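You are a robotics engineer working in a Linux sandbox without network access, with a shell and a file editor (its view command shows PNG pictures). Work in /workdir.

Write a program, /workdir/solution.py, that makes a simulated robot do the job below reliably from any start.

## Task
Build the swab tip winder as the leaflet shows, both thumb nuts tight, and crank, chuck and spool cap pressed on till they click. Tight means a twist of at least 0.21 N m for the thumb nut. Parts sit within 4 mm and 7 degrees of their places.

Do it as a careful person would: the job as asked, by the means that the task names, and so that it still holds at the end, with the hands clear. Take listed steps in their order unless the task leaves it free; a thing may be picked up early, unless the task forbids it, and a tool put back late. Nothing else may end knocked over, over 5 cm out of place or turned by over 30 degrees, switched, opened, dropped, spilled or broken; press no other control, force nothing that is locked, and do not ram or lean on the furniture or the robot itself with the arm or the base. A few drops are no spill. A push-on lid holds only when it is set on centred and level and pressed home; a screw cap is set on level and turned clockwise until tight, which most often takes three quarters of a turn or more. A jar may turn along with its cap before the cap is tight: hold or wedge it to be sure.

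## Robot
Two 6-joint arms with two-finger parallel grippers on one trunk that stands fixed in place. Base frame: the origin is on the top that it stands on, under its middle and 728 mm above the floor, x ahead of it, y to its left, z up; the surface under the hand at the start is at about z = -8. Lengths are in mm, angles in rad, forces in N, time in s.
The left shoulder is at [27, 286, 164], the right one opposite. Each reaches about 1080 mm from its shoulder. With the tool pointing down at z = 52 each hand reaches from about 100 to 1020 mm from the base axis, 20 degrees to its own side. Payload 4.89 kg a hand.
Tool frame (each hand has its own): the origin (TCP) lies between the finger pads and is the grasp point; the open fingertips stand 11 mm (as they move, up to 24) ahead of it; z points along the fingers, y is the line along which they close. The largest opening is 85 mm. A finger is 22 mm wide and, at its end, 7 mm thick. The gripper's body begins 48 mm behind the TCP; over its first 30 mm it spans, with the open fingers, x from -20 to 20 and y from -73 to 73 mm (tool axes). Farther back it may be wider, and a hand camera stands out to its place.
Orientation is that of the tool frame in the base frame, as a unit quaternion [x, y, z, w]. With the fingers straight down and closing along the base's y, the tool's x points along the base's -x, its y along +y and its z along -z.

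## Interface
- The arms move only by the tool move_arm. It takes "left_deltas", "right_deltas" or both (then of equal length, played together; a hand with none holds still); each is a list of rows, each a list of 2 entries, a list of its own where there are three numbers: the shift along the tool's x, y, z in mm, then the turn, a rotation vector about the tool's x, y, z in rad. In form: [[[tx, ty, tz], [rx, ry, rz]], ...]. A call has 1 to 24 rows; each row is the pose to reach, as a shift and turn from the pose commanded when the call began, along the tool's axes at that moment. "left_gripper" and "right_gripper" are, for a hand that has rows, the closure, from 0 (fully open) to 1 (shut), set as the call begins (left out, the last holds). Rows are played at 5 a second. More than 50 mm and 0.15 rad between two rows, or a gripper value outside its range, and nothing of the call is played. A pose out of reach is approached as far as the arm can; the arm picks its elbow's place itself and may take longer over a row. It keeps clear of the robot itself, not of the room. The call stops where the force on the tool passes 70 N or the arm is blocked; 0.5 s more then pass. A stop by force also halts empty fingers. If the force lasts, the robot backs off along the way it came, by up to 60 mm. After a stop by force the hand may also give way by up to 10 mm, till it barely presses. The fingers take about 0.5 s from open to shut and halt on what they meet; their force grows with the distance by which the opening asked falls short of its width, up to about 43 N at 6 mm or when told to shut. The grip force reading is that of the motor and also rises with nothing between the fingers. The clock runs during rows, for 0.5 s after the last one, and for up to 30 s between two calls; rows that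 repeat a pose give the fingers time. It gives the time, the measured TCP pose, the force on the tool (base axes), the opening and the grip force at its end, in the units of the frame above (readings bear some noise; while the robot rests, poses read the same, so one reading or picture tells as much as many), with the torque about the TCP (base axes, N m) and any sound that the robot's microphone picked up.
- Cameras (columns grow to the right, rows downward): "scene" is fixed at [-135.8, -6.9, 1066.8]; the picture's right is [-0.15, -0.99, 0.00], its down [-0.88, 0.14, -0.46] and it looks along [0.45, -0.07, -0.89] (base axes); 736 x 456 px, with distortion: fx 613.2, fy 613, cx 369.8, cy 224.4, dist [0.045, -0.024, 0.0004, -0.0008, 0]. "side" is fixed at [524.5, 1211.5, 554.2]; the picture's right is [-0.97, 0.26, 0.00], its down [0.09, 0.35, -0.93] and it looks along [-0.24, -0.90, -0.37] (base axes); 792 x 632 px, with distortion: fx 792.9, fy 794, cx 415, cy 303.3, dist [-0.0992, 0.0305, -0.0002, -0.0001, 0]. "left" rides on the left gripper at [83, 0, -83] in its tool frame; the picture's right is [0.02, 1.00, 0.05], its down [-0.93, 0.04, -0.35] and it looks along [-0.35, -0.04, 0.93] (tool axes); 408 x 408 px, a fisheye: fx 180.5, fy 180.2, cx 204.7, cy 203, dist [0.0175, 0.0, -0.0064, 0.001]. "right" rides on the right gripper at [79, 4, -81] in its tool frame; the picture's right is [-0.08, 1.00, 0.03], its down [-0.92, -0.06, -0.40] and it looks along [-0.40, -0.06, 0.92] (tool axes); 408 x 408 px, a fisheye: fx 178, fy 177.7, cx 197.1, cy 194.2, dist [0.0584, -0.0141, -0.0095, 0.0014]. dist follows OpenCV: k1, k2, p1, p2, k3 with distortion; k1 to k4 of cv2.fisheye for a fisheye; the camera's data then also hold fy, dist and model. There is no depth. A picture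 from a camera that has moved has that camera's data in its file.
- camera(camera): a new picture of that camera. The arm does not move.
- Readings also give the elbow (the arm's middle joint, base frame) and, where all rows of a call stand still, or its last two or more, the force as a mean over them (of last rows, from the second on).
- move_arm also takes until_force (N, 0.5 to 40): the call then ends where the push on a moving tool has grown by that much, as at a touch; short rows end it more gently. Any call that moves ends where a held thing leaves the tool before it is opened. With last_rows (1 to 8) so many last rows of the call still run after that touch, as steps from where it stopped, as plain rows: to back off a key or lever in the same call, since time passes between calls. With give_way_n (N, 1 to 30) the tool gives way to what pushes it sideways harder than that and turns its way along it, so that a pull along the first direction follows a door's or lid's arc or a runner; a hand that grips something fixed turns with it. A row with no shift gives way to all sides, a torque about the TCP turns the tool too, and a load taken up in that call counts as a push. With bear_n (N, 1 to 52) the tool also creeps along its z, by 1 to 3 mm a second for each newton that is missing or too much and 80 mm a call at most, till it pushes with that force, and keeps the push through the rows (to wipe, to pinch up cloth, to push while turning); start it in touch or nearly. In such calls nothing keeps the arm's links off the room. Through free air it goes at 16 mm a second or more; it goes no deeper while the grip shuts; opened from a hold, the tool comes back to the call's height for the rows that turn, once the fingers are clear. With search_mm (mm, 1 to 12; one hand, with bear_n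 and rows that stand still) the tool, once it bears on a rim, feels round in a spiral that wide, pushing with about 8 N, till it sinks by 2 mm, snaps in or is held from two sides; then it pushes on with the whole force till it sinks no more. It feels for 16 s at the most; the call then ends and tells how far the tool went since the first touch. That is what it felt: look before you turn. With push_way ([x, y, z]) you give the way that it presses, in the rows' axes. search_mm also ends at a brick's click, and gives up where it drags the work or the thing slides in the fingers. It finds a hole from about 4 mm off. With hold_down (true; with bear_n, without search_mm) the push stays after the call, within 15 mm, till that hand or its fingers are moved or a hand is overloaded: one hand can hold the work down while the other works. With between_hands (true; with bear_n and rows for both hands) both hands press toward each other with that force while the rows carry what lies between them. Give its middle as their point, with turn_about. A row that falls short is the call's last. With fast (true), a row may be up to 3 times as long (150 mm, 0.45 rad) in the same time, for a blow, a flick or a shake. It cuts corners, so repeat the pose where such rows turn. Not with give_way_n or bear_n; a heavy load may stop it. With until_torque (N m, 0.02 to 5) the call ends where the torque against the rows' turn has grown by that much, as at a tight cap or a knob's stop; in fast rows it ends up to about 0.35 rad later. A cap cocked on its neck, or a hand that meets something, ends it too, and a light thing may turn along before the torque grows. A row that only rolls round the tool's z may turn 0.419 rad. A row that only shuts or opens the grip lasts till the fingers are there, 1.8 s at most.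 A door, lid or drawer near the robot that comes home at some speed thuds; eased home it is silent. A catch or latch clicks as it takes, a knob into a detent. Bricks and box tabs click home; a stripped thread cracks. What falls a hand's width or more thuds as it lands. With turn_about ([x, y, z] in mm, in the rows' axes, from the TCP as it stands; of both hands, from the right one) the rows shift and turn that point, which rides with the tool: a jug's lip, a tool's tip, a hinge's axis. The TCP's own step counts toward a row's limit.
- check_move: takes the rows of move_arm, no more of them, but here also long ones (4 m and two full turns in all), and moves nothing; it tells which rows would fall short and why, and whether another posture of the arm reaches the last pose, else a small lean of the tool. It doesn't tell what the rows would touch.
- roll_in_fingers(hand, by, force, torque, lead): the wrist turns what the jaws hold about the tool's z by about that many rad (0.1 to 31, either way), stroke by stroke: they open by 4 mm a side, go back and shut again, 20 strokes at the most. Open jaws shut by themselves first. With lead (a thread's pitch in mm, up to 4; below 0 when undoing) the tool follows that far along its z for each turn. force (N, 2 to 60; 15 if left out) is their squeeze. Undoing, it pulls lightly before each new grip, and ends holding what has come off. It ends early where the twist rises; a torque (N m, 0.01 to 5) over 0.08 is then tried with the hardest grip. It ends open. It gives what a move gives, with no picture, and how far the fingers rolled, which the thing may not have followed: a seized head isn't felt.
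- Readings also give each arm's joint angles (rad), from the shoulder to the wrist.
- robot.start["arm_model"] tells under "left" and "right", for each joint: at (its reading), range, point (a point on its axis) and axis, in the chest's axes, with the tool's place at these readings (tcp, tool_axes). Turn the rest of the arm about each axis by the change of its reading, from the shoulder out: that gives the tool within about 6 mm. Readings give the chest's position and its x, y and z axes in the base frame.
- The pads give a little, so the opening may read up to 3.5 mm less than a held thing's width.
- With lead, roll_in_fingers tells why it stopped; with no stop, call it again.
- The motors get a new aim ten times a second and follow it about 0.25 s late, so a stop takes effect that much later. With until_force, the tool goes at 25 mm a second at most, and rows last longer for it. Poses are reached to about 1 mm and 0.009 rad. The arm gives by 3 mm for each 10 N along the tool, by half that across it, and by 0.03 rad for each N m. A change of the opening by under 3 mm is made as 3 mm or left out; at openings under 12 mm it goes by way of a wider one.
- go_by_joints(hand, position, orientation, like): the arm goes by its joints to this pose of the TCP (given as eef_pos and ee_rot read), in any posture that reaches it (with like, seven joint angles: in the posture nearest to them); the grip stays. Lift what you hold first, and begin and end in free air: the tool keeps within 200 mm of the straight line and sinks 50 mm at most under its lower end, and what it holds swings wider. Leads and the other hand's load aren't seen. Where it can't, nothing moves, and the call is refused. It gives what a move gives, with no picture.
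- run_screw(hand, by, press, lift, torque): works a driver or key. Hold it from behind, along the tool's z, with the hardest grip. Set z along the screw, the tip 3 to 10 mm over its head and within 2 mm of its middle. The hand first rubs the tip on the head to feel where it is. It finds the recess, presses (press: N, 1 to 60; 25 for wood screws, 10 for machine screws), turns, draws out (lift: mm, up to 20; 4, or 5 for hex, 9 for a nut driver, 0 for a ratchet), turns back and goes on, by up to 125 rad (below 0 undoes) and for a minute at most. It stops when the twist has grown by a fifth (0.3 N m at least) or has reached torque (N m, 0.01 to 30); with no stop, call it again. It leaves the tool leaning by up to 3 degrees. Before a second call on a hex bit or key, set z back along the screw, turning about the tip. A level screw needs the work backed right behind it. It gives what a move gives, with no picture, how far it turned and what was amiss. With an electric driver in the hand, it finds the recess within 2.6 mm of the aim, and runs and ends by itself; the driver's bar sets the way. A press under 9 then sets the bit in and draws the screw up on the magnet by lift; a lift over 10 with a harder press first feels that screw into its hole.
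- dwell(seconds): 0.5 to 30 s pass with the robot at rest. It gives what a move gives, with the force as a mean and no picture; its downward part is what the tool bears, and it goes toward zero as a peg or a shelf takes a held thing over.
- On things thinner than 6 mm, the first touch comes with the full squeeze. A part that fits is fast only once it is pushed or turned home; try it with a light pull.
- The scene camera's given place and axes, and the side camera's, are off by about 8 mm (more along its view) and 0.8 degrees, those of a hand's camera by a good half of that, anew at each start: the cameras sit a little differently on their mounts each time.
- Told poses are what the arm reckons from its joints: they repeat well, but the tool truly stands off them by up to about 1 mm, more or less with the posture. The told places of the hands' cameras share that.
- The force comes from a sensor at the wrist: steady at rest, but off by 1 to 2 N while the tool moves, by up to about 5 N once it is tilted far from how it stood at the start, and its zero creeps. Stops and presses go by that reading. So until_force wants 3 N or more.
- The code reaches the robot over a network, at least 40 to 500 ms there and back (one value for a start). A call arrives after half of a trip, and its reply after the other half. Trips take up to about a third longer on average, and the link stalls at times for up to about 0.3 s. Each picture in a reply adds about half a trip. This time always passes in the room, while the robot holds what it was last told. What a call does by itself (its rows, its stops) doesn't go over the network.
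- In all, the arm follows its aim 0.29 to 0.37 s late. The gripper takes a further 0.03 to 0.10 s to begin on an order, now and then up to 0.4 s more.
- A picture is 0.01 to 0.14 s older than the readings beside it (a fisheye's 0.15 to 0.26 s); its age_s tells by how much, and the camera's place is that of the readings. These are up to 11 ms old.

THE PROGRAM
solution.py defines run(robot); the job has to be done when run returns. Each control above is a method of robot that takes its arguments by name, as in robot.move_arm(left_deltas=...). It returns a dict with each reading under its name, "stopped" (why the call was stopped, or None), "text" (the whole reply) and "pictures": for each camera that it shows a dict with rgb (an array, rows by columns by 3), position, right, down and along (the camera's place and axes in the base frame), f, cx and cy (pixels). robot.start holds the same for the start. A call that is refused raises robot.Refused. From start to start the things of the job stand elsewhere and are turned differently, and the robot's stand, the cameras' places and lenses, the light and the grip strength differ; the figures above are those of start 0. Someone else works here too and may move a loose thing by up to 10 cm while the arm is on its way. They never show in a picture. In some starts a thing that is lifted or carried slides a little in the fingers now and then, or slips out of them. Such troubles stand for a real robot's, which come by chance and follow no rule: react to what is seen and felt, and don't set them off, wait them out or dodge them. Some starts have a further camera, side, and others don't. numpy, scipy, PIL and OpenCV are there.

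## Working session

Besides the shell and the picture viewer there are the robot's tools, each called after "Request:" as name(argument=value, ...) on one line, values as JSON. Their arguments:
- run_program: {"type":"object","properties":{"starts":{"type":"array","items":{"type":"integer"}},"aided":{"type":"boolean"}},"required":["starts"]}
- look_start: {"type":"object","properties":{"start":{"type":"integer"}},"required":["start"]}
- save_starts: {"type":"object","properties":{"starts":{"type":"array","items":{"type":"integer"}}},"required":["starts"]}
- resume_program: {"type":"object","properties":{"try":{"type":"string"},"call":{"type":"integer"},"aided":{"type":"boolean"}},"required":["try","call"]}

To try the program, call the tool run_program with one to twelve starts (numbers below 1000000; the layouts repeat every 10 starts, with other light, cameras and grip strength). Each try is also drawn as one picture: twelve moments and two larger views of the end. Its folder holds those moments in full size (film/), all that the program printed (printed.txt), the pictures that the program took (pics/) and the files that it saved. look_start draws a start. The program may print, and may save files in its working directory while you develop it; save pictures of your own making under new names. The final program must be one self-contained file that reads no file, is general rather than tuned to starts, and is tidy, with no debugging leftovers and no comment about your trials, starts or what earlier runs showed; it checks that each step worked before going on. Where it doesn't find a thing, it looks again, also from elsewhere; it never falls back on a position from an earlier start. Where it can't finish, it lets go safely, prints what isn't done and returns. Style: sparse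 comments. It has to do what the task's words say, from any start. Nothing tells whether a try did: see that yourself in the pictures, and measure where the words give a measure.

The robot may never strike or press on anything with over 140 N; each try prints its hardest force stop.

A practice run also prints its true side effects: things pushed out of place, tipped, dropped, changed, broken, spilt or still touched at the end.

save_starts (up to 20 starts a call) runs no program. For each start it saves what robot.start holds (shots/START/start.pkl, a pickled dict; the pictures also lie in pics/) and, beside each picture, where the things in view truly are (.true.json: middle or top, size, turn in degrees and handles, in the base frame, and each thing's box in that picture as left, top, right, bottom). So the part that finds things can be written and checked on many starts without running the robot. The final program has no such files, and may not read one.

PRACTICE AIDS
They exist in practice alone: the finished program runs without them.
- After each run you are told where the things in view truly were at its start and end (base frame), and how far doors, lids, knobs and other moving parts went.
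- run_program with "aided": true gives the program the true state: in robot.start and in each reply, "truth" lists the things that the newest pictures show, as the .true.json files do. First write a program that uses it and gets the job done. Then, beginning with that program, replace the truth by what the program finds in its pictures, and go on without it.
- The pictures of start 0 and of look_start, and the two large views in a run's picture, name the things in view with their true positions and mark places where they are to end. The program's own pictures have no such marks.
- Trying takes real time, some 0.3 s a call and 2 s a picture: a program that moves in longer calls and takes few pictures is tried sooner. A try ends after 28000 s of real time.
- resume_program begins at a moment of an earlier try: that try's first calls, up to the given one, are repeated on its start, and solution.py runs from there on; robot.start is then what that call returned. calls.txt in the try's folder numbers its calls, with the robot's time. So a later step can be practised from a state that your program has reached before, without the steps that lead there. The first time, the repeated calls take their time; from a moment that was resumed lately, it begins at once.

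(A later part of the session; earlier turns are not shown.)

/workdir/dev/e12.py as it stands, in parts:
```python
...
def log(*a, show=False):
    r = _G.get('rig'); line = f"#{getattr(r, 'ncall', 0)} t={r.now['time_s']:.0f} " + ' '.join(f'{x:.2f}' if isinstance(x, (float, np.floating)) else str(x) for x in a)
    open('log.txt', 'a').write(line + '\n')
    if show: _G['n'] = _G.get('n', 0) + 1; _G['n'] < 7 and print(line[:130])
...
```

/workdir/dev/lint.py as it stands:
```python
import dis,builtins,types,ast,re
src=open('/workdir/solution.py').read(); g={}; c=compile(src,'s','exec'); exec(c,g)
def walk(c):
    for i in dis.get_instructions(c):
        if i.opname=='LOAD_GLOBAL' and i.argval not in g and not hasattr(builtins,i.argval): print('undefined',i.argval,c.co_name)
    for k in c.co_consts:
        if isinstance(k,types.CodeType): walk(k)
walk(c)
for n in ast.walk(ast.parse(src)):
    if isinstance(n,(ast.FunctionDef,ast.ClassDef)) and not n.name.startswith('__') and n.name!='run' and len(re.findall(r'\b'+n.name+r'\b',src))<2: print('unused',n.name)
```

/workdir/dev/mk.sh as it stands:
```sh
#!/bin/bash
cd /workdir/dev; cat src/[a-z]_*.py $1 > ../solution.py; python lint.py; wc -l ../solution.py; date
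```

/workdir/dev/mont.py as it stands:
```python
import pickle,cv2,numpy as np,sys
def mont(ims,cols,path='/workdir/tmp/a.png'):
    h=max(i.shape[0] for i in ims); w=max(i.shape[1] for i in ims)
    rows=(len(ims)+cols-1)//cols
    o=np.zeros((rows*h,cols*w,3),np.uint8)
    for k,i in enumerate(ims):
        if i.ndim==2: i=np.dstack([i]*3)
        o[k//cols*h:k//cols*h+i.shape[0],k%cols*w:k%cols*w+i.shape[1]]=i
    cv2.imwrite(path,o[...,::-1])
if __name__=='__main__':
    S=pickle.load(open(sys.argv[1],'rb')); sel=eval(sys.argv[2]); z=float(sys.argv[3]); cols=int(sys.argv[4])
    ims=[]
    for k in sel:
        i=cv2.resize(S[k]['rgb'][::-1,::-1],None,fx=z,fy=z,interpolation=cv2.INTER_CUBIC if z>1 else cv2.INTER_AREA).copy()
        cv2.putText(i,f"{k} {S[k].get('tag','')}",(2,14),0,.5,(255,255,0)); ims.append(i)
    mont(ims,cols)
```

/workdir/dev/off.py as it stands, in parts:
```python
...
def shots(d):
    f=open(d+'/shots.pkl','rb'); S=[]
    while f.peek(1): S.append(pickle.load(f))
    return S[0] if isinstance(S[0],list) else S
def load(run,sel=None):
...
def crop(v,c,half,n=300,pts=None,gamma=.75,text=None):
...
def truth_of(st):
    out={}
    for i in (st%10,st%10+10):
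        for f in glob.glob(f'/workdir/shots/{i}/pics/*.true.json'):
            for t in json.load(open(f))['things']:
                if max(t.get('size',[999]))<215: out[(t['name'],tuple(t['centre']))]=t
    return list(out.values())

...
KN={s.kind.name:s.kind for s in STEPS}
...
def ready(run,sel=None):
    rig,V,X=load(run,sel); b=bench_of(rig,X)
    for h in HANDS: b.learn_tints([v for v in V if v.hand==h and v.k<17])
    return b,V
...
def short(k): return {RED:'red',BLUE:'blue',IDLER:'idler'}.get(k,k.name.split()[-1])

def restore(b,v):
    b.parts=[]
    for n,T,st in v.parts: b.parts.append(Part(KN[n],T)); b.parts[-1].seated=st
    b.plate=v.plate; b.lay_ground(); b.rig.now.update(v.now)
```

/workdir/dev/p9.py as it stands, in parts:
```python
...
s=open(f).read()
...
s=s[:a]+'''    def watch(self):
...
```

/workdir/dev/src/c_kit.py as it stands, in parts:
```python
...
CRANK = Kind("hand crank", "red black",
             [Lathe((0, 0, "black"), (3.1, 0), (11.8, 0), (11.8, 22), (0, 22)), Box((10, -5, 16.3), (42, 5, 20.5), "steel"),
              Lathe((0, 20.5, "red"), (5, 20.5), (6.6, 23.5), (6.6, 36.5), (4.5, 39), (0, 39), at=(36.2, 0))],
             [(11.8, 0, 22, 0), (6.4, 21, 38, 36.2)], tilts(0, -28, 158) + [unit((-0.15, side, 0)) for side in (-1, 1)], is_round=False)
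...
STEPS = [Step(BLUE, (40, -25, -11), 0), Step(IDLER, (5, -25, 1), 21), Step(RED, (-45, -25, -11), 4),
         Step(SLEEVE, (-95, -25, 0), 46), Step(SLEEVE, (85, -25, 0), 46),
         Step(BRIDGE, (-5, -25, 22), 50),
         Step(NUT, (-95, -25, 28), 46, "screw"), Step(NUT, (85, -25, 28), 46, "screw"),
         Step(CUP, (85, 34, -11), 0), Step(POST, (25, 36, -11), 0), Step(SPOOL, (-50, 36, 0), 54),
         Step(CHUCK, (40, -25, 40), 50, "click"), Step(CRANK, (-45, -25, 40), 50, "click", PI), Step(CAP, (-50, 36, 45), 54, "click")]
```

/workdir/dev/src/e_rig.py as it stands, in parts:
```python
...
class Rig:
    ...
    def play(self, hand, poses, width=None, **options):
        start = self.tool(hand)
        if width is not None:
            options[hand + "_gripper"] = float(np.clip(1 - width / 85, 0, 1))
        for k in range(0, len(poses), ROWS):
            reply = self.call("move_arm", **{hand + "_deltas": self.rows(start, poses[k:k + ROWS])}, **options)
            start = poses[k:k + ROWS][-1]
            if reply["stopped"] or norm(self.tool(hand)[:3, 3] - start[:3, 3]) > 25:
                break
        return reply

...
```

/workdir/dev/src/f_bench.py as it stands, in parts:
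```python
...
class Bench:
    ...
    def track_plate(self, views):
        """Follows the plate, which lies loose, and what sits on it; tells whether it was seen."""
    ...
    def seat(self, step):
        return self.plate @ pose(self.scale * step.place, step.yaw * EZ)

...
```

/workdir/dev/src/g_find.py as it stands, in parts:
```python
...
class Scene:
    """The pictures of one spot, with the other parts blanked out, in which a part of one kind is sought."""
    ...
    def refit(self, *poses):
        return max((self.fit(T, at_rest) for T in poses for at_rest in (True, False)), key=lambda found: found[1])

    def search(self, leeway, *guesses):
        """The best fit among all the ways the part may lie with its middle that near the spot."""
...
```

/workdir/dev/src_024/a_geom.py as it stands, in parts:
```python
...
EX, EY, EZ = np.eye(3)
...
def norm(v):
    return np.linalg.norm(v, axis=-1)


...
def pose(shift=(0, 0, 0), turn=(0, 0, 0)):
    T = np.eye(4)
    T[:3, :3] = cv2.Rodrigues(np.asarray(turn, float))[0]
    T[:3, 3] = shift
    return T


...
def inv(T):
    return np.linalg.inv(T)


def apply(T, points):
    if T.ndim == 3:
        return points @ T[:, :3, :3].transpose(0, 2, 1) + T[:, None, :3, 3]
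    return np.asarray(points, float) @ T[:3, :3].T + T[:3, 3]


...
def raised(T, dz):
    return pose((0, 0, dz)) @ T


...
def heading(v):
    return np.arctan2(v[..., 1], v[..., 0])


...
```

```bash
cd /workdir/runs; cat 02[136]_start*/log.txt | grep "confirm True" | python3 -c "
import sys,re,collections
c=collections.defaultdict(collections.Counter)
for l in sys.stdin:
    m=re.search(r'\] (\w+) at .*TRUE .* tilt (\d+)',l)
    if m: c[m[1]][int(m[2])]+=1
for k,v in c.items(): print(k,dict(v))
"; cd ../dev; ./mk.sh dbg.py
```

```text
blue {0: 26}
idler {0: 25, 180: 2}
red {0: 25}
sleeve {0: 42, 180: 10}
bar {0: 24}
nut {0: 45}
cup {0: 21}
post {0: 22}
spool {0: 19, 180: 3}
chuck {0: 21}
crank {0: 22}
cap {0: 22}
1966 ../solution.py
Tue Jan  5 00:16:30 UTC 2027
```

```bash
cd /workdir/dev; export OMP_NUM_THREADS=1; grep "confirm True" ../runs/02[136]_start*/log.txt | grep -E "(idler|spool|sleeve) at.*TRUE.*tilt 180" | sed 's/.*runs.//; s/.log.txt.*\] \([a-z]*\) at.*shot/ \1/' | tr '\n' ';'; cat > k11.py <<'E'
from off import *
import re
ims=[]
for name in ('idler','spool','sleeve'):
    for tilt in (0,180):
        n=0
        for f in sorted(glob.glob('/workdir/runs/02[136]_start*/log.txt')):
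            for l in open(f):
                m=re.search(rf'confirm True.*\] {name} at \[(.*?)\].*TRUE .* tilt {tilt} \[shot (\d+)',l)
                if m and n<2:
                    n+=1; run=tuple(map(int,re.search(r'(\d+)_start(\d+)',f).groups())); k=int(m[2])
                    rig,V,X=load(run,lambda j,s:j==k)
                    ims.append(crop(V[0],np.array(m[1].split(),float),38 if name!='sleeve' else 22,250,gamma=.6,text=f'{name} {tilt}'))
mont(ims,4)
E
python k11.py
```

```text
021_start49 sleeve 74];023_start54 idler 51];023_start57 sleeve 121];023_start58 spool 234];023_start63 sleeve 98];023_start63 sleeve 115];023_start66 sleeve 102];023_start66 sleeve 119];023_start66 spool 219];026_start71 sleeve 146];026_start72 sleeve 91];026_start73 idler 60];026_start73 sleeve 107];026_start73 spool 203];026_start79 sleeve 114];
```

View /workdir/tmp/a.png

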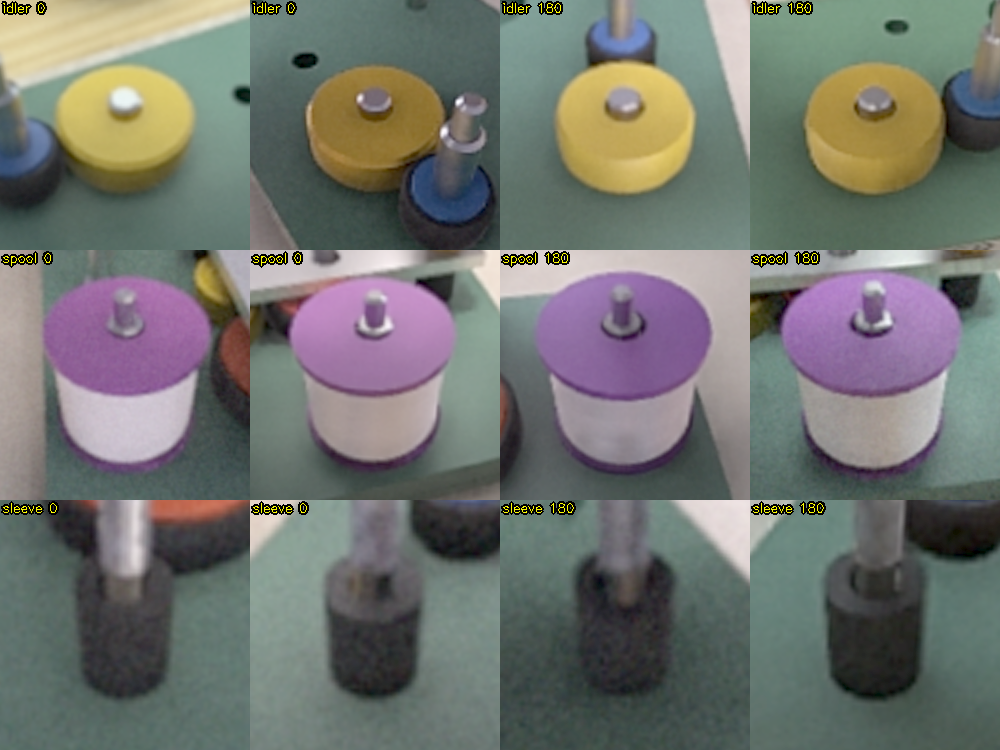

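```bash
cd /workdir/dev; export OMP_NUM_THREADS=1; python - <<'E'
from off import *
for st in range(10):
    print(st,sorted({(short(KN[t['name']]),t.get('tilt')) for t in truth_of(st) if t['name'] in KN and t.get('tilt')}))
print([t for t in truth_of(9) if 'sleeve' in t['name']])
f=glob.glob('/workdir/shots/9/pics/*.true.json')[0]; J=json.load(open(f)); print({k:(v if k!='things' else len(v)) for k,v in J.items()})
E
ls /workdir/start0 /workdir/start0/pics /workdir
```

```text
0 [('chuck', 90), ('crank', 68)]
1 [('chuck', 90), ('crank', 91), ('red', 125)]
2 [('chuck', 90), ('crank', 91)]
3 [('chuck', 90), ('crank', 91)]
4 [('chuck', 90), ('crank', 92)]
5 [('chuck', 90), ('crank', 91)]
6 [('chuck', 90), ('crank', 91), ('red', 126)]
7 [('chuck', 90), ('crank', 91), ('spool', 23)]
8 [('chuck', 90), ('crank', 91), ('nut', 22), ('red', 57)]
9 [('chuck', 90), ('crank', 91), ('idler', 32), ('sleeve', 90)]
[{'name': 'spacer sleeve', 'centre': [166.0, 345.0, 1.0], 'size': [18.0, 17.0, 21.0], 'yaw': 6.0, 'tilt': 90, 'foot_top_z': [-10.0, 12.0], 'box': [315, 5, 334, 19]}, {'name': 'spacer sleeve', 'centre': [249.0, 336.0, 15.0], 'size': [18.0, 17.0, 21.0], 'yaw': 146.0, 'tilt': 0, 'foot_top_z': [5.0, 26.0], 'box': [304, 27, 326, 44]}, {'name': 'spacer sleeve', 'centre': [249.0, 335.0, 15.0], 'size': [18.0, 17.0, 21.0], 'yaw': 146.0, 'tilt': 0, 'foot_top_z': [5.0, 26.0], 'box': [317, 26, 336, 43]}]
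{'time_s': 0.0, 'things': 16}
/workdir:
dev
pics
runs
shots
solution.py
start0
tmp

/workdir/start0:
pics

/workdir/start0/pics:
000_left.json
000_left.png
000_right.json
000_right.png
000_scene.json
000_scene.png
000_side.json
000_side.png
```

```bash
cd /workdir/dev; export OMP_NUM_THREADS=1; cat > k12.py <<'E'
from off import *
import re
ims=[]
for run in ((21,49),(26,79),(18,29)):
    rig,V,X=load(run,lambda j,s:'sleeve' in s['tag'] and any('sleeve' in t['name'] and norm(np.subtract(t['centre'],(166,345,1)))<3 for t in s['truth'] or []))
    c=np.array([166,345,1.]); V=sorted(V,key=lambda v:norm(v.eye-c))[:6]
    for v in V:
        i=crop(v,c,20,200,gamma=.45,text=f'{v.k} {norm(v.eye-c):.0f}'); ims.append(i)
mont(ims,6)
E
python k12.py
```

```text
(no output)
```

View /workdir/tmp/a.png

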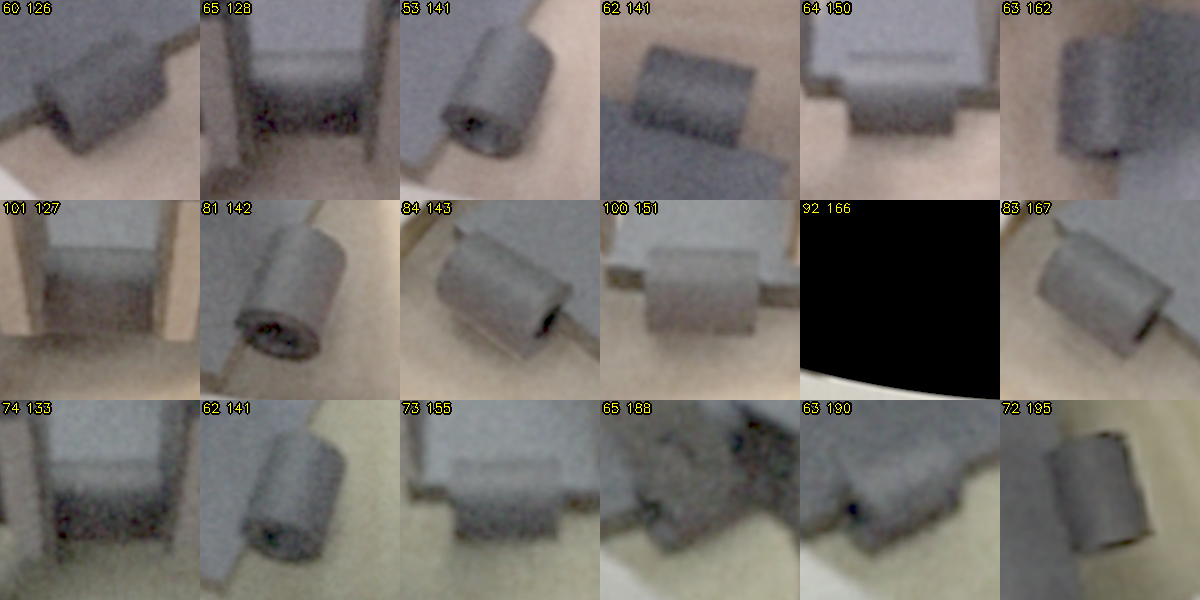

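Request:
run_program(starts=[81,82,83,84,85,86,87,88,89], aided=true)

```text
start 81: the program ran to its end; ended at 1742 s after 822 calls; force stops 0; side effects: none; picture: runs/029_start81/film.png
truly, at the start (base frame, mm): large red wheel middle [49.0, 139.0, 11.0], turned 142.0 degrees; yellow idler wheel middle [199.0, 115.0, 12.0], turned -15.0 degrees; small blue wheel middle [133.0, 214.0, 36.0], turned 154.0 degrees; spacer sleeve middle [296.0, 239.0, 15.0], turned 20.0 degrees; spacer sleeve middle [189.0, 353.0, 3.0], turned 36.0 degrees; bridge bar middle [208.0, 295.0, 18.0], turned -172.0 degrees; cotton spool middle [409.0, -332.0, 24.0], turned -137.0 degrees; guide post middle [304.0, -333.0, 41.0], turned -98.0 degrees; wetting cup middle [216.0, -243.0, 21.0], turned -26.0 degrees; thumb nut middle [103.0, -277.0, 0.0], turned -109.0 degrees; thumb nut middle [278.0, -300.0, 11.0], turned -55.0 degrees; hand crank middle [281.0, -210.0, 13.0], turned 82.0 degrees; brass chuck middle [201.0, -301.0, 13.0], turned 139.0 degrees; orange spool cap middle [366.0, -152.0, 11.0], turned 164.0 degrees; small orange t-shirt middle [549.0, 49.0, 25.0], its own corners (two of the hem, then the upper outer ends) [[472.0, 30.0, -5.0], [541.0, 51.0, -6.0], [612.0, -41.0, -6.0], [483.0, 115.0, -6.0]], the middle of its top edge [635.0, 39.0, -2.0], 21% lying open; tip winder leaflet middle [564.0, -319.0, 126.0], turned -79.0 degrees
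truly, at the end (base frame, mm): large red wheel middle [184.0, 9.0, 43.0], turned 40.0 degrees; yellow idler wheel middle [191.0, -37.0, 32.0], turned 143.0 degrees; small blue wheel middle [196.0, -69.0, 43.0], turned 57.0 degrees; spacer sleeve middle [177.0, 56.0, 35.0], turned 44.0 degrees; spacer sleeve middle [202.0, -111.0, 35.0], turned 135.0 degrees; bridge bar middle [189.0, -28.0, 48.0], turned -81.0 degrees; cotton spool middle [239.0, 22.0, 45.0], turned -156.0 degrees; guide post middle [250.0, -47.0, 49.0], turned -154.0 degrees; wetting cup middle [257.0, -102.0, 31.0], turned 42.0 degrees; thumb nut middle [176.0, 56.0, 58.0], turned -52.0 degrees; thumb nut middle [202.0, -111.0, 58.0], turned 110.0 degrees; hand crank middle [181.0, 23.0, 81.0], turned -80.0 degrees; brass chuck middle [196.0, -69.0, 76.0], turned -1.0 degrees; orange spool cap middle [239.0, 23.0, 73.0], turned 174.0 degrees; tip winder leaflet middle [564.0, -319.0, 126.0], turned -79.0 degrees
done 14 sim 1741 wall 2562 cpu 195 MB 314

start 82: the program ran to its end; ended at 1601 s after 708 calls; force stops 0; side effects: none; picture: runs/029_start82/film.png
truly, at the start (base frame, mm): large red wheel middle [113.0, 85.0, 19.0], turned 133.0 degrees; yellow idler wheel middle [299.0, 144.0, 9.0], turned -27.0 degrees; small blue wheel middle [188.0, 205.0, 30.0], turned 20.0 degrees; spacer sleeve middle [212.0, 331.0, 1.0], turned 170.0 degrees; spacer sleeve middle [101.0, 227.0, 12.0], turned 19.0 degrees; bridge bar middle [226.0, 269.0, 16.0], turned -165.0 degrees; cotton spool middle [445.0, -192.0, 21.0], turned 99.0 degrees; guide post middle [377.0, -342.0, 38.0], turned -76.0 degrees; wetting cup middle [229.0, -240.0, 18.0], turned -108.0 degrees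; thumb nut middle [313.0, -311.0, 8.0], turned 125.0 degrees; thumb nut middle [456.0, -293.0, 8.0], turned 170.0 degrees; hand crank middle [293.0, -200.0, 10.0], turned 25.0 degrees; brass chuck middle [209.0, -339.0, -1.0], turned -47.0 degrees; orange spool cap middle [273.0, -399.0, 9.0], turned 75.0 degrees; tip winder leaflet middle [657.0, -334.0, 123.0], turned -74.0 degrees; small orange t-shirt middle [587.0, 59.0, 22.0], its own corners (two of the hem, then the upper outer ends) [[511.0, 33.0, -8.0], [579.0, 60.0, -8.0], [658.0, -26.0, -9.0], [515.0, 119.0, -9.0]], the middle of its top edge [674.0, 56.0, -5.0], 21% lying open
truly, at the end (base frame, mm): large red wheel middle [227.0, -15.0, 40.0], turned 12.0 degrees; yellow idler wheel middle [238.0, -61.0, 29.0], turned -79.0 degrees; small blue wheel middle [246.0, -92.0, 40.0], turned 93.0 degrees; spacer sleeve middle [255.0, -133.0, 32.0], turned 10.0 degrees; bridge bar middle [235.0, -51.0, 45.0], turned -76.0 degrees; cotton spool middle [281.0, 3.0, 42.0], turned 96.0 degrees; guide post middle [297.0, -65.0, 46.0], turned -62.0 degrees; wetting cup middle [309.0, -119.0, 28.0], turned -95.0 degrees; thumb nut middle [216.0, 30.0, 55.0], turned -11.0 degrees; thumb nut middle [255.0, -133.0, 55.0], turned -104.0 degrees; hand crank middle [225.0, -1.0, 77.0], turned -80.0 degrees; brass chuck middle [246.0, -92.0, 72.0], turned 136.0 degrees; orange spool cap middle [281.0, 3.0, 70.0], turned -89.0 degrees; tip winder leaflet middle [657.0, -334.0, 123.0], turned -74.0 degrees; shelf tray leaflet middle [569.0, 111.0, 963.0], turned -76.0 degrees
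done 14 sim 1601 wall 2437 cpu 120 MB 308

start 83: the program ran to its end; ended at 1598 s after 802 calls; force stops 0; side effects: none; picture: runs/029_start83/film.png
truly, at the start (base frame, mm): large red wheel middle [226.0, 159.0, 33.0], turned -35.0 degrees; yellow idler wheel middle [278.0, 18.0, 11.0], turned -179.0 degrees; small blue wheel middle [1.0, 127.0, 22.0], turned 14.0 degrees; spacer sleeve middle [124.0, 297.0, 3.0], turned 126.0 degrees; spacer sleeve middle [167.0, 307.0, 3.0], turned -127.0 degrees; bridge bar middle [149.0, 245.0, 18.0], turned -164.0 degrees; cotton spool middle [397.0, -228.0, 24.0], turned 165.0 degrees; guide post middle [308.0, -383.0, 42.0], turned -87.0 degrees; wetting cup middle [116.0, -302.0, 10.0], turned 53.0 degrees; thumb nut middle [196.0, -277.0, 11.0], turned -86.0 degrees; thumb nut middle [364.0, -369.0, 11.0], turned 61.0 degrees; hand crank middle [253.0, -297.0, 13.0], turned 110.0 degrees; brass chuck middle [176.0, -372.0, 12.0], turned -163.0 degrees; orange spool cap middle [184.0, -434.0, 11.0], turned -31.0 degrees; small orange t-shirt middle [513.0, 28.0, 24.0], its own corners (two of the hem, then the upper outer ends) [[438.0, 2.0, -6.0], [505.0, 29.0, -6.0], [585.0, -56.0, -7.0], [441.0, 87.0, -7.0]], the middle of its top edge [600.0, 26.0, -3.0], 21% lying open; cream assembly board middle [229.0, -77.0, 5.0], turned -75.0 degrees
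truly, at the end (base frame, mm): large red wheel middle [152.0, -47.0, 44.0], turned 107.0 degrees; yellow idler wheel middle [163.0, -94.0, 33.0], turned -131.0 degrees; small blue wheel middle [172.0, -126.0, 44.0], turned -15.0 degrees; spacer sleeve middle [141.0, -1.0, 35.0], turned 155.0 degrees; spacer sleeve middle [182.0, -168.0, 35.0], turned 80.0 degrees; bridge bar middle [161.0, -85.0, 49.0], turned -76.0 degrees; cotton spool middle [207.0, -29.0, 45.0], turned -161.0 degrees; guide post middle [225.0, -98.0, 49.0], turned -133.0 degrees; wetting cup middle [237.0, -155.0, 31.0], turned -52.0 degrees; thumb nut middle [140.0, -1.0, 58.0], turned 46.0 degrees; thumb nut middle [182.0, -168.0, 58.0], turned 153.0 degrees; hand crank middle [149.0, -33.0, 82.0], turned -79.0 degrees; brass chuck middle [172.0, -126.0, 76.0], turned -114.0 degrees; orange spool cap middle [207.0, -29.0, 74.0], turned 71.0 degrees; tip winder leaflet middle [589.0, -353.0, 125.0], turned -73.0 degrees
done 14 sim 1598 wall 2487 cpu 181 MB 324

start 84: the program ran to its end; ended at 1690 s after 711 calls; force stops 0; side effects: none; picture: runs/029_start84/film.png
truly, at the start (base frame, mm): large red wheel middle [259.0, 233.0, 36.0], turned -167.0 degrees; yellow idler wheel middle [404.0, 225.0, 11.0], turned 64.0 degrees; small blue wheel middle [174.0, 245.0, 21.0], turned -118.0 degrees; spacer sleeve middle [366.0, 422.0, 3.0], turned -160.0 degrees; spacer sleeve middle [329.0, 447.0, 3.0], turned 17.0 degrees; bridge bar middle [366.0, 360.0, 18.0], turned -7.0 degrees; cotton spool middle [307.0, -374.0, 12.0], turned -9.0 degrees; guide post middle [237.0, -274.0, 41.0], turned 14.0 degrees; wetting cup middle [193.0, -112.0, 21.0], turned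 27.0 degrees; thumb nut middle [91.0, -171.0, -1.0], turned -104.0 degrees; thumb nut middle [330.0, -306.0, 10.0], turned 173.0 degrees; hand crank middle [241.0, -210.0, 14.0], turned -136.0 degrees; brass chuck middle [101.0, -100.0, 1.0], turned -45.0 degrees; orange spool cap middle [366.0, -177.0, 11.0], turned 76.0 degrees; tip winder leaflet middle [487.0, -380.0, 125.0], turned -100.0 degrees; small orange t-shirt middle [602.0, 3.0, 24.0], its own corners (two of the hem, then the upper outer ends) [[523.0, 13.0, -6.0], [596.0, 7.0, -6.0], [630.0, -104.0, -7.0], [564.0, 88.0, -7.0]], the middle of its top edge [679.0, -37.0, -3.0], 21% lying open
truly, at the end (base frame, mm): large red wheel middle [244.0, 95.0, 43.0], turned 46.0 degrees; yellow idler wheel middle [234.0, 48.0, 32.0], turned 142.0 degrees; small blue wheel middle [227.0, 16.0, 43.0], turned -117.0 degrees; spacer sleeve middle [253.0, 142.0, 35.0], turned 173.0 degrees; spacer sleeve middle [218.0, -26.0, 35.0], turned 139.0 degrees; bridge bar middle [236.0, 57.0, 48.0], turned -102.0 degrees; cotton spool middle [302.0, 88.0, 45.0], turned 23.0 degrees; guide post middle [287.0, 18.0, 49.0], turned 47.0 degrees; wetting cup middle [273.0, -38.0, 30.0], turned 60.0 degrees; thumb nut middle [253.0, 142.0, 58.0], turned 131.0 degrees; thumb nut middle [218.0, -26.0, 58.0], turned 113.0 degrees; hand crank middle [247.0, 109.0, 81.0], turned -104.0 degrees; brass chuck middle [227.0, 16.0, 76.0], turned 52.0 degrees; orange spool cap middle [301.0, 88.0, 74.0], turned 135.0 degrees
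done 14 sim 1690 wall 2513 cpu 144 MB 320

start 85: the program ran to its end; ended at 1607 s after 817 calls; force stops 0; side effects: none; picture: runs/029_start85/film.png
truly, at the start (base frame, mm): large red wheel middle [175.0, 103.0, 32.0], turned 156.0 degrees; yellow idler wheel middle [350.0, -41.0, 9.0], turned 74.0 degrees; small blue wheel middle [75.0, 60.0, 19.0], turned 92.0 degrees; spacer sleeve middle [242.0, 344.0, 0.0], turned -16.0 degrees; spacer sleeve middle [78.0, 212.0, 0.0], turned -39.0 degrees; bridge bar middle [225.0, 259.0, 15.0], turned -166.0 degrees; cotton spool middle [427.0, -232.0, 21.0], turned 170.0 degrees; guide post middle [347.0, -360.0, 38.0], turned -79.0 degrees; wetting cup middle [184.0, -335.0, 7.0], turned -24.0 degrees; thumb nut middle [284.0, -330.0, 8.0], turned 105.0 degrees; thumb nut middle [136.0, -232.0, -3.0], turned 163.0 degrees; hand crank middle [197.0, -434.0, -1.0], turned -34.0 degrees; brass chuck middle [272.0, -282.0, 10.0], turned -167.0 degrees; orange spool cap middle [414.0, -141.0, 8.0], turned 45.0 degrees; tip winder leaflet middle [631.0, -397.0, 123.0], turned -80.0 degrees; small orange t-shirt middle [577.0, 29.0, 22.0], its own corners (two of the hem, then the upper outer ends) [[500.0, 7.0, -8.0], [569.0, 31.0, -8.0], [644.0, -59.0, -9.0], [508.0, 93.0, -9.0]], the middle of its top edge [664.0, 22.0, -5.0], 21% lying open
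truly, at the end (base frame, mm): large red wheel middle [214.0, -26.0, 40.0], turned 65.0 degrees; yellow idler wheel middle [223.0, -72.0, 29.0], turned -140.0 degrees; small blue wheel middle [229.0, -103.0, 40.0], turned -62.0 degrees; bridge bar middle [221.0, -63.0, 45.0], turned -79.0 degrees; cotton spool middle [269.0, -10.0, 41.0], turned -142.0 degrees; guide post middle [282.0, -79.0, 45.0], turned -128.0 degrees; wetting cup middle [291.0, -134.0, 27.0], turned -28.0 degrees; thumb nut middle [237.0, -144.0, 54.0], turned -166.0 degrees; thumb nut middle [205.0, 19.0, 54.0], turned -171.0 degrees; hand crank middle [211.0, -12.0, 77.0], turned -80.0 degrees; brass chuck middle [229.0, -103.0, 72.0], turned 43.0 degrees; orange spool cap middle [269.0, -11.0, 70.0], turned -3.0 degrees; tip winder leaflet middle [631.0, -397.0, 123.0], turned -80.0 degrees
#281 t=423   FAILED in pick : the spacer sleeve has moved
#287 t=431   inspect 0 0.00 sleeve at [242.2 343.8  -0.5] tilt 0 TRUE d=[12.8 90.2  0.5] tilt 0 [shot 63]
done 14 sim 1607 wall 2301 cpu 160 MB 317

start 86: the program ran to its end; ended at 1847 s after 852 calls; force stops 0; side effects: none; picture: runs/029_start86/film.png
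truly, at the start (base frame, mm): large red wheel middle [73.0, 102.0, 11.0], turned 100.0 degrees; yellow idler wheel middle [254.0, 136.0, 11.0], turned 3.0 degrees; small blue wheel middle [118.0, 163.0, 33.0], turned -31.0 degrees; spacer sleeve middle [209.0, 194.0, 14.0], turned 34.0 degrees; spacer sleeve middle [232.0, 338.0, 2.0], turned -45.0 degrees; bridge bar middle [236.0, 281.0, 18.0], turned -179.0 degrees; cotton spool middle [374.0, -174.0, 24.0], turned -166.0 degrees; guide post middle [336.0, -382.0, 42.0], turned -81.0 degrees; wetting cup middle [191.0, -318.0, 21.0], turned -148.0 degrees; thumb nut middle [269.0, -267.0, 10.0], turned 67.0 degrees; thumb nut middle [262.0, -204.0, 10.0], turned -26.0 degrees; hand crank middle [260.0, -435.0, 13.0], turned -85.0 degrees; brass chuck middle [146.0, -247.0, 0.0], turned -19.0 degrees; orange spool cap middle [222.0, -437.0, 11.0], turned -154.0 degrees; small orange t-shirt middle [578.0, 18.0, 23.0], its own corners (two of the hem, then the upper outer ends) [[501.0, -1.0, -7.0], [570.0, 19.0, -7.0], [641.0, -73.0, -8.0], [512.0, 84.0, -8.0]], the middle of its top edge [664.0, 7.0, -4.0], 21% lying open; tip winder leaflet middle [607.0, -343.0, 124.0], turned -86.0 degrees
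truly, at the end (base frame, mm): large red wheel middle [209.0, -21.0, 44.0], turned -72.0 degrees; yellow idler wheel middle [217.0, -70.0, 33.0], turned 117.0 degrees; small blue wheel middle [222.0, -104.0, 44.0], turned -173.0 degrees; spacer sleeve middle [201.0, 29.0, 36.0], turned -137.0 degrees; spacer sleeve middle [229.0, -147.0, 36.0], turned 43.0 degrees; bridge bar middle [215.0, -60.0, 50.0], turned -81.0 degrees; cotton spool middle [268.0, -6.0, 46.0], turned -65.0 degrees; guide post middle [279.0, -80.0, 50.0], turned -147.0 degrees; wetting cup middle [287.0, -139.0, 31.0], turned -123.0 degrees; thumb nut middle [229.0, -148.0, 60.0], turned 34.0 degrees; thumb nut middle [201.0, 28.0, 60.0], turned -127.0 degrees; hand crank middle [207.0, -6.0, 84.0], turned -82.0 degrees; brass chuck middle [222.0, -104.0, 79.0], turned -87.0 degrees; orange spool cap middle [268.0, -6.0, 76.0], turned 2.0 degrees; tip winder leaflet middle [607.0, -343.0, 124.0], turned -86.0 degrees
#321 t=570   inspect 0 0.00 sleeve at [232.  338.1   2.1] tilt 0 TRUE d=[-43.   83.9  -0.1] tilt 0 [shot 67]
done 14 sim 1847 wall 2581 cpu 196 MB 325

start 87: the program ran to its end; ended at 1910 s after 815 calls; force stops 0; side effects: none; picture: runs/029_start87/film.png
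truly, at the start (base frame, mm): large red wheel middle [130.0, 141.0, 35.0], turned 102.0 degrees; yellow idler wheel middle [264.0, 160.0, 10.0], turned 11.0 degrees; small blue wheel middle [110.0, 216.0, 35.0], turned 47.0 degrees; spacer sleeve middle [272.0, 223.0, 13.0], turned 4.0 degrees; spacer sleeve middle [155.0, 220.0, 13.0], turned -66.0 degrees; bridge bar middle [183.0, 307.0, 17.0], turned -162.0 degrees; cotton spool middle [252.0, -428.0, 19.0], turned -162.0 degrees; guide post middle [323.0, -314.0, 38.0], turned -117.0 degrees; wetting cup middle [125.0, -276.0, 8.0], turned -113.0 degrees; thumb nut middle [221.0, -355.0, 9.0], turned 163.0 degrees; thumb nut middle [426.0, -248.0, 9.0], turned -137.0 degrees; hand crank middle [387.0, -315.0, 12.0], turned 148.0 degrees; brass chuck middle [247.0, -247.0, 11.0], turned -170.0 degrees; orange spool cap middle [97.0, -188.0, -2.0], turned 153.0 degrees; small orange t-shirt middle [538.0, 63.0, 23.0], its own corners (two of the hem, then the upper outer ends) [[462.0, 41.0, -8.0], [530.0, 65.0, -8.0], [605.0, -24.0, -8.0], [469.0, 126.0, -8.0]], the middle of its top edge [625.0, 57.0, -4.0], 21% lying open; tip winder leaflet middle [599.0, -334.0, 124.0], turned -75.0 degrees
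truly, at the end (base frame, mm): large red wheel middle [174.0, 7.0, 43.0], turned 142.0 degrees; yellow idler wheel middle [183.0, -40.0, 32.0], turned 34.0 degrees; small blue wheel middle [189.0, -74.0, 43.0], turned 27.0 degrees; spacer sleeve middle [198.0, -116.0, 35.0], turned -44.0 degrees; spacer sleeve middle [164.0, 55.0, 35.0], turned -25.0 degrees; bridge bar middle [182.0, -31.0, 48.0], turned -79.0 degrees; cotton spool middle [230.0, 23.0, 44.0], turned -39.0 degrees; guide post middle [245.0, -48.0, 49.0], turned -5.0 degrees; wetting cup middle [255.0, -105.0, 30.0], turned 37.0 degrees; thumb nut middle [198.0, -116.0, 58.0], turned 154.0 degrees; thumb nut middle [164.0, 55.0, 58.0], turned 82.0 degrees; hand crank middle [171.0, 22.0, 82.0], turned -79.0 degrees; brass chuck middle [189.0, -74.0, 76.0], turned -136.0 degrees; orange spool cap middle [230.0, 24.0, 74.0], turned -6.0 degrees; shelf tray leaflet middle [522.0, 116.0, 964.0], turned -78.0 degrees; tip winder leaflet middle [599.0, -334.0, 124.0], turned -75.0 degrees
done 14 sim 1910 wall 2684 cpu 171 MB 320

start 88: the program ran to its end; ended at 1865 s after 800 calls; force stops 0; side effects: none; picture: runs/029_start88/film.png
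truly, at the start (base frame, mm): large red wheel middle [94.0, 125.0, 27.0], turned -76.0 degrees; yellow idler wheel middle [238.0, 140.0, 16.0], turned -139.0 degrees; small blue wheel middle [104.0, 198.0, 38.0], turned 104.0 degrees; spacer sleeve middle [174.0, 336.0, 7.0], turned -162.0 degrees; spacer sleeve middle [104.0, 298.0, 19.0], turned -9.0 degrees; bridge bar middle [221.0, 282.0, 23.0], turned -160.0 degrees; cotton spool middle [396.0, -191.0, 28.0], turned 111.0 degrees; guide post middle [312.0, -374.0, 47.0], turned 8.0 degrees; wetting cup middle [135.0, -271.0, 14.0], turned 158.0 degrees; thumb nut middle [154.0, -332.0, 5.0], turned -104.0 degrees; thumb nut middle [452.0, -398.0, 15.0], turned -18.0 degrees; hand crank middle [365.0, -473.0, 5.0], turned -130.0 degrees; brass chuck middle [262.0, -377.0, 17.0], turned 176.0 degrees; orange spool cap middle [314.0, -317.0, 15.0], turned 25.0 degrees; tip winder leaflet middle [600.0, -385.0, 129.0], turned -83.0 degrees; small orange t-shirt middle [560.0, 19.0, 28.0], its own corners (two of the hem, then the upper outer ends) [[482.0, 2.0, -2.0], [553.0, 21.0, -3.0], [622.0, -72.0, -3.0], [495.0, 86.0, -3.0]], the middle of its top edge [646.0, 7.0, 1.0], 21% lying open
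truly, at the end (base frame, mm): large red wheel middle [191.0, -15.0, 49.0], turned -27.0 degrees; yellow idler wheel middle [197.0, -64.0, 37.0], turned -114.0 degrees; small blue wheel middle [202.0, -98.0, 49.0], turned -163.0 degrees; spacer sleeve middle [207.0, -141.0, 40.0], turned -150.0 degrees; spacer sleeve middle [185.0, 34.0, 40.0], turned -3.0 degrees; bridge bar middle [196.0, -54.0, 54.0], turned -82.0 degrees; cotton spool middle [250.0, -2.0, 50.0], turned 149.0 degrees; guide post middle [259.0, -75.0, 54.0], turned 157.0 degrees; wetting cup middle [265.0, -133.0, 35.0], turned 92.0 degrees; thumb nut middle [184.0, 33.0, 64.0], turned -2.0 degrees; thumb nut middle [207.0, -141.0, 64.0], turned -63.0 degrees; hand crank middle [190.0, 0.0, 88.0], turned -84.0 degrees; brass chuck middle [202.0, -98.0, 82.0], turned 121.0 degrees; orange spool cap middle [249.0, -3.0, 80.0], turned -177.0 degrees; tip winder leaflet middle [600.0, -385.0, 129.0], turned -83.0 degrees
done 14 sim 1865 wall 2887 cpu 183 MB 320

start 89: the program ran to its end; ended at 1825 s after 793 calls; force stops 0; side effects: none; picture: runs/029_start89/film.png
truly, at the start (base frame, mm): large red wheel middle [161.0, 121.0, 37.0], turned 82.0 degrees; yellow idler wheel middle [124.0, 26.0, 10.0], turned 15.0 degrees; small blue wheel middle [138.0, 196.0, 37.0], turned -176.0 degrees; spacer sleeve middle [166.0, 345.0, 1.0], turned 6.0 degrees; spacer sleeve middle [249.0, 336.0, 15.0], turned 146.0 degrees; bridge bar middle [205.0, 282.0, 19.0], turned -161.0 degrees; cotton spool middle [459.0, -207.0, 25.0], turned -68.0 degrees; guide post middle [365.0, -354.0, 43.0], turned -76.0 degrees; wetting cup middle [281.0, -352.0, 22.0], turned -84.0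 degrees; thumb nut middle [164.0, -312.0, 0.0], turned -47.0 degrees; thumb nut middle [427.0, -384.0, 12.0], turned -135.0 degrees; hand crank middle [478.0, -346.0, 14.0], turned -109.0 degrees; brass chuck middle [229.0, -357.0, 13.0], turned -175.0 degrees; orange spool cap middle [226.0, -424.0, 0.0], turned -17.0 degrees; tip winder leaflet middle [649.0, -358.0, 126.0], turned -74.0 degrees; small orange t-shirt middle [572.0, 60.0, 25.0], its own corners (two of the hem, then the upper outer ends) [[497.0, 34.0, -5.0], [565.0, 61.0, -6.0], [644.0, -24.0, -6.0], [501.0, 120.0, -6.0]], the middle of its top edge [660.0, 57.0, -2.0], 21% lying open
truly, at the end (base frame, mm): large red wheel middle [208.0, -12.0, 45.0], turned -9.0 degrees; yellow idler wheel middle [219.0, -59.0, 34.0], turned -137.0 degrees; small blue wheel middle [227.0, -92.0, 45.0], turned -133.0 degrees; spacer sleeve middle [238.0, -135.0, 37.0], turned 152.0 degrees; spacer sleeve middle [196.0, 36.0, 37.0], turned -52.0 degrees; bridge bar middle [216.0, -49.0, 50.0], turned -77.0 degrees; cotton spool middle [264.0, 6.0, 47.0], turned 171.0 degrees; guide post middle [281.0, -64.0, 51.0], turned 88.0 degrees; wetting cup middle [292.0, -122.0, 32.0], turned -84.0 degrees; thumb nut middle [197.0, 36.0, 60.0], turned -91.0 degrees; thumb nut middle [237.0, -135.0, 60.0], turned -56.0 degrees; hand crank middle [205.0, 3.0, 84.0], turned -79.0 degrees; brass chuck middle [227.0, -92.0, 79.0], turned -101.0 degrees; orange spool cap middle [264.0, 7.0, 76.0], turned 56.0 degrees; tip winder leaflet middle [649.0, -358.0, 126.0], turned -74.0 degrees
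done 14 sim 1824 wall 2601 cpu 168 MB 313
```

```bash
cd /workdir/dev; ./mk.sh > /dev/null; export OMP_NUM_THREADS=1; cat > k13.py <<'E'
from off import *
w=lambda a:(a+90)%180-90
for d in sorted(glob.glob('/workdir/runs/'+sys.argv[1]+'_*')):
    S=shots(d); ks=[k for k,s in enumerate(S) if 'crank confirm' in s['tag']]
    if not ks: continue
    o=d[-11:]
    for k in range(ks[-1]-4,ks[-1]):
        s=S[k]; t=[t for t in s['truth'] if t['name']=='hand crank']; bar=[t for t in s['truth'] if t['name']=='bridge bar']
        P=[T for n,T,_ in s['parts'] if n=='hand crank'][0]; h=s['hand']
        tool=np.degrees(heading(Rotation.from_quat(s['now'][h+'_ee_rot']).as_matrix()[:,0])); tag=s['tag'].split()[-1]
        if not t: o+=' -'; continue
        y=t[0]['yaw']
        if k==ks[-1]-4: o+=f" {h[0]} facing {np.cos(np.radians(tool)-heading(P[:3,0])):.0f} true-est {w(y-np.degrees(heading(P[:3,0]))):5.1f}"
        elif tag=='confirm': o+=f" end {w(y-np.degrees(heading(s['plate'][:3,0]))):5.1f}"
        else: o+=f" {tag} {w(y-tool):5.1f}"
    print(o)
E
python k13.py '02[169]'
```

```text
021_start41 l facing 1 true-est   0.4 pick   0.1 watch   0.5 end   0.2
021_start42 r facing 1 true-est   0.0 pick   1.1 watch   0.8 end  -4.3
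021_start47 r facing -1 true-est  -1.2 pick  -1.5 watch  -1.6 end  -1.5
021_start48 r facing 1 true-est   0.7 pick   0.7 watch  -0.1 end   0.0
021_start49 r facing -1 true-est  -0.9 pick  -0.7 watch  -0.5 end  -4.6
021_start53 r facing 1 true-est   0.1 pick  -0.1 watch   0.1 end  -1.0
021_start55 l facing 1 true-est  -1.4 pick -23.9 watch -23.4 end  -2.2
021_start56 r facing 1 true-est  -0.4 pick  -0.5 watch  -0.2 end  -0.3
026_start70 l facing -1 true-est  -0.7 pick  -0.5 watch  -0.8 end  -0.7
026_start71 l facing -1 true-est   1.0 pick   0.8 watch   1.2 end   0.1
026_start72 r facing 1 true-est   0.1 pick  -9.9 watch -10.3 end   0.2
026_start73 r facing -1 true-est  -0.2 pick  -0.1 watch   0.4 end  -1.5
026_start74 l facing -1 true-est  -1.3 pick  -1.2 watch  -1.0 end  -0.9
026_start75 l facing 1 true-est  -0.4 pick  -0.6 watch  -0.4 end  -0.4
026_start77 r facing -1 true-est  -0.4 pick  -0.2 watch  -0.2 end   0.2
026_start79 l facing -1 true-est  -1.2 pick  -0.3 watch  -0.6 end  -0.7
029_start81 l facing 1 true-est  -0.2 pick   0.1 watch   0.2 end   1.2
029_start82 r facing 1 true-est   0.0 pick   1.0 watch   0.4 end  -3.6
029_start83 r facing -1 true-est   0.9 pick   0.7 watch   0.8 end  -3.0
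029_start84 l facing 1 true-est  -2.0 pick  26.6 watch  26.7 end  -2.0
029_start85 l facing 1 true-est  -0.9 pick  -0.8 watch  -1.2 end  -1.0
029_start86 r facing 1 true-est   0.8 pick   1.0 watch   0.5 end  -0.7
029_start87 r facing -1 true-est  -0.3 pick  -0.0 watch   0.8 end  -0.4
029_start88 l facing 1 true-est   0.4 pick  28.6 watch  28.5 end  -1.3
029_start89 r facing -1 true-est  -0.5 pick  -0.3 watch  -0.4 end  -2.6
```

```bash
cd /workdir/runs; for r in 021_start42 021_start49 029_start82 029_start83 029_start89 029_start87 021_start48; do echo "== $r"; grep -B7 "confirm.*crank at" $r/log.txt | tail -8 | head -7 | grep -v "plate\|pick \[\|plan " | sed 's/the \(left\|right\) tool went since the first touch/went/; s/  */ /g; s/move_arm //; s/stopped in row.*): / /; s/\[[0-9, ]*\] held/held/' | cut -c1-140; done
```

```text
== 021_start42
#659 t=1440 sink [-0.5 -0. 1.2] F [ 0.5 -0.4 0.9]
#660 t=1443 press 20 [0.2 0.7 1. ] F [-2.7 -4. 21.5]
#660 t=1443 let_go [0.2 0.7 1. ] F [-2.7 -4. 21.5]
#666 t=1454 until_force=5 |  touch
#667 t=1456 bear_n=32 | heard: snap
#667 t=1456 press 32 [ 1.3 -0.1 10.7] F [-2.5 -5.3 31.6]
== 021_start49
#764 t=1470 press 20 [0.4 1.9 0. ] F [-3. -1.6 19.7]
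#764 t=1470 let_go [0.4 1.9 0. ] F [-3. -1.6 19.7]
#770 t=1478 until_force=5 |  touch
#771 t=1481 press 32 [ 0.2 1.6 20.3] F [-2.8 -3.6 31.2]
#772 t=1483 bear_n=42 | heard: snap
#772 t=1483 press 42 [ 0.1 1.6 19.5] F [-4. -5.3 42.1]
== 029_start82
#636 t=1468 sink [ 0.6 -0. 1.9] F [-0.8 -1.5 0.9]
#637 t=1470 press 20 [0.9 0.5 1.7] F [-3.5 -5.4 19.6]
#637 t=1470 let_go [0.9 0.5 1.7] F [-3.5 -5.4 19.6]
#643 t=1481 until_force=5 |  touch
#644 t=1484 bear_n=32 | heard: snap
#644 t=1484 press 32 [ 0.7 -0.7 17.9] F [-4.4 -5.8 32.2]
== 029_start83
#710 t=1451 sink [0.1 1.2 1.1] F [0.5 0.5 1.6]
#711 t=1453 press 20 [0.3 1.7 0.9] F [-1.6 -2.3 19.7]
#711 t=1453 let_go [0.3 1.7 0.9] F [-1.6 -2.3 19.7]
#717 t=1462 until_force=5 |  touch
#718 t=1464 bear_n=32 | heard: snap
#718 t=1464 press 32 [0.6 0.9 9.9] F [-1.1 -5.5 32.3]
== 029_start89
#734 t=1713 sink [-0.5 -0.1 1.2] F [0. 0.5 1.8]
#735 t=1716 press 20 [0.2 0.3 0.9] F [-2.6 -1. 19.5]
#735 t=1716 let_go [0.2 0.3 0.9] F [-2.6 -1. 19.5]
#741 t=1726 until_force=5 |  touch
#742 t=1729 bear_n=32 | heard: snap
#742 t=1729 press 32 [-0.1 1.7 18.7] F [-2.8 -4.1 31.8]
== 029_start87
#749 t=1782 press 20 [-0.3 0.8 0.3] F [-0.5 -1.3 19.1]
#749 t=1782 let_go [-0.3 0.8 0.3] F [-0.5 -1.3 19.1]
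#755 t=1793 until_force=5 |  touch
#756 t=1795 press 32 [ 1.6 1.5 10.7] F [-2. -3.4 32. ]
#757 t=1798 bear_n=42 | heard: snap
#757 t=1798 press 42 [1.9 1.6 9.9] F [-2.6 -5.2 43.3]
== 021_start48
#852 t=1854 press 20 [ 0.9 -2.3 0.7] F [-2.2 1.1 21.4]
#852 t=1854 let_go [ 0.9 -2.3 0.7] F [-2.2 1.1 21.4]
#858 t=1865 until_force=5 |  touch
#859 t=1868 press 32 [ 0.5 1.4 11.5] F [-3.8 -4.3 32.5]
#860 t=1870 bear_n=42 | heard: snap
#860 t=1870 press 42 [ 0.3 1.3 10.6] F [-4.9 -6.7 41. ]
```

```bash
cd /workdir/dev; export OMP_NUM_THREADS=1; cat > k14.py <<'E'
from off import *
w=lambda a:(a+90)%180-90
for run in [(21,42),(21,49),(21,48),(21,55)]+[(29,k) for k in range(81,90)]:
    b,V=ready(run,lambda k,s:k<17 or 'crank confirm' in s['tag']); V=V[-2:]; restore(b,V[-1]); st=STEPS[12]
    p=[p for p in b.parts if p.kind is CRANK][0]; b.track_plate(V)
    y=[t for v in V for t in v.truth if t['name']=='hand crank'][0]['yaw']; o=f'{run} true {w(y-np.degrees(heading(b.plate[:3,0]))):5.1f} est'
    sc=Scene(b,V,CRANK,apply(b.seat(st),b.scale*CRANK.shape.middle),p)
    for a in (0,-.1,.1,.17):
        T,_,sure=sc.refit(*(raised(b.seat(st)@pose(turn=a*EZ),dz) for dz in (0,5,10)))
        o+=f' {np.degrees(heading((inv(b.seat(st))@T)[:3,0])):5.1f}({sure:.2f})'
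    print(o)
E
python k14.py
```

```text
(21, 42) true  -4.3 est  -4.5(0.68)  -4.8(0.68)   6.3(0.43)  13.7(0.30)
(21, 49) true  -4.6 est  -1.8(0.57)  -1.8(0.57)   1.8(0.52)   6.9(0.47)
(21, 48) true  -0.0 est  -0.7(0.61)  -0.9(0.61)  -0.4(0.61)  11.9(0.36)
(21, 55) true  -2.2 est  -0.7(0.75)  -0.8(0.75)  -0.6(0.74)   5.6(0.49)
(29, 81) true   1.1 est   1.4(0.75)   1.3(0.74)   1.4(0.75)  13.7(0.39)
(29, 82) true  -3.7 est  -0.8(0.80)  -0.9(0.80)  -0.7(0.81)   5.1(0.66)
(29, 83) true  -3.0 est  -4.8(0.71)  -4.8(0.71)  -0.8(0.61)   6.8(0.42)
(29, 84) true  -2.0 est  -3.8(0.68)  -4.1(0.69)   2.1(0.57)   2.2(0.57)
(29, 85) true  -0.9 est  -0.8(0.79)  -0.8(0.78)  -0.8(0.78)  10.9(0.42)
(29, 86) true  -0.6 est  -0.5(0.70)  -1.1(0.71)   8.1(0.45)   9.0(0.42)
(29, 87) true  -0.4 est   1.6(0.61)   1.3(0.61)   1.7(0.61)   6.4(0.51)
(29, 88) true  -1.3 est  -1.5(0.63)  -2.6(0.60)  -0.0(0.63)  15.7(0.31)
(29, 89) true  -2.5 est  -2.4(0.63)  -2.6(0.64)   3.0(0.53)  14.1(0.31)
```

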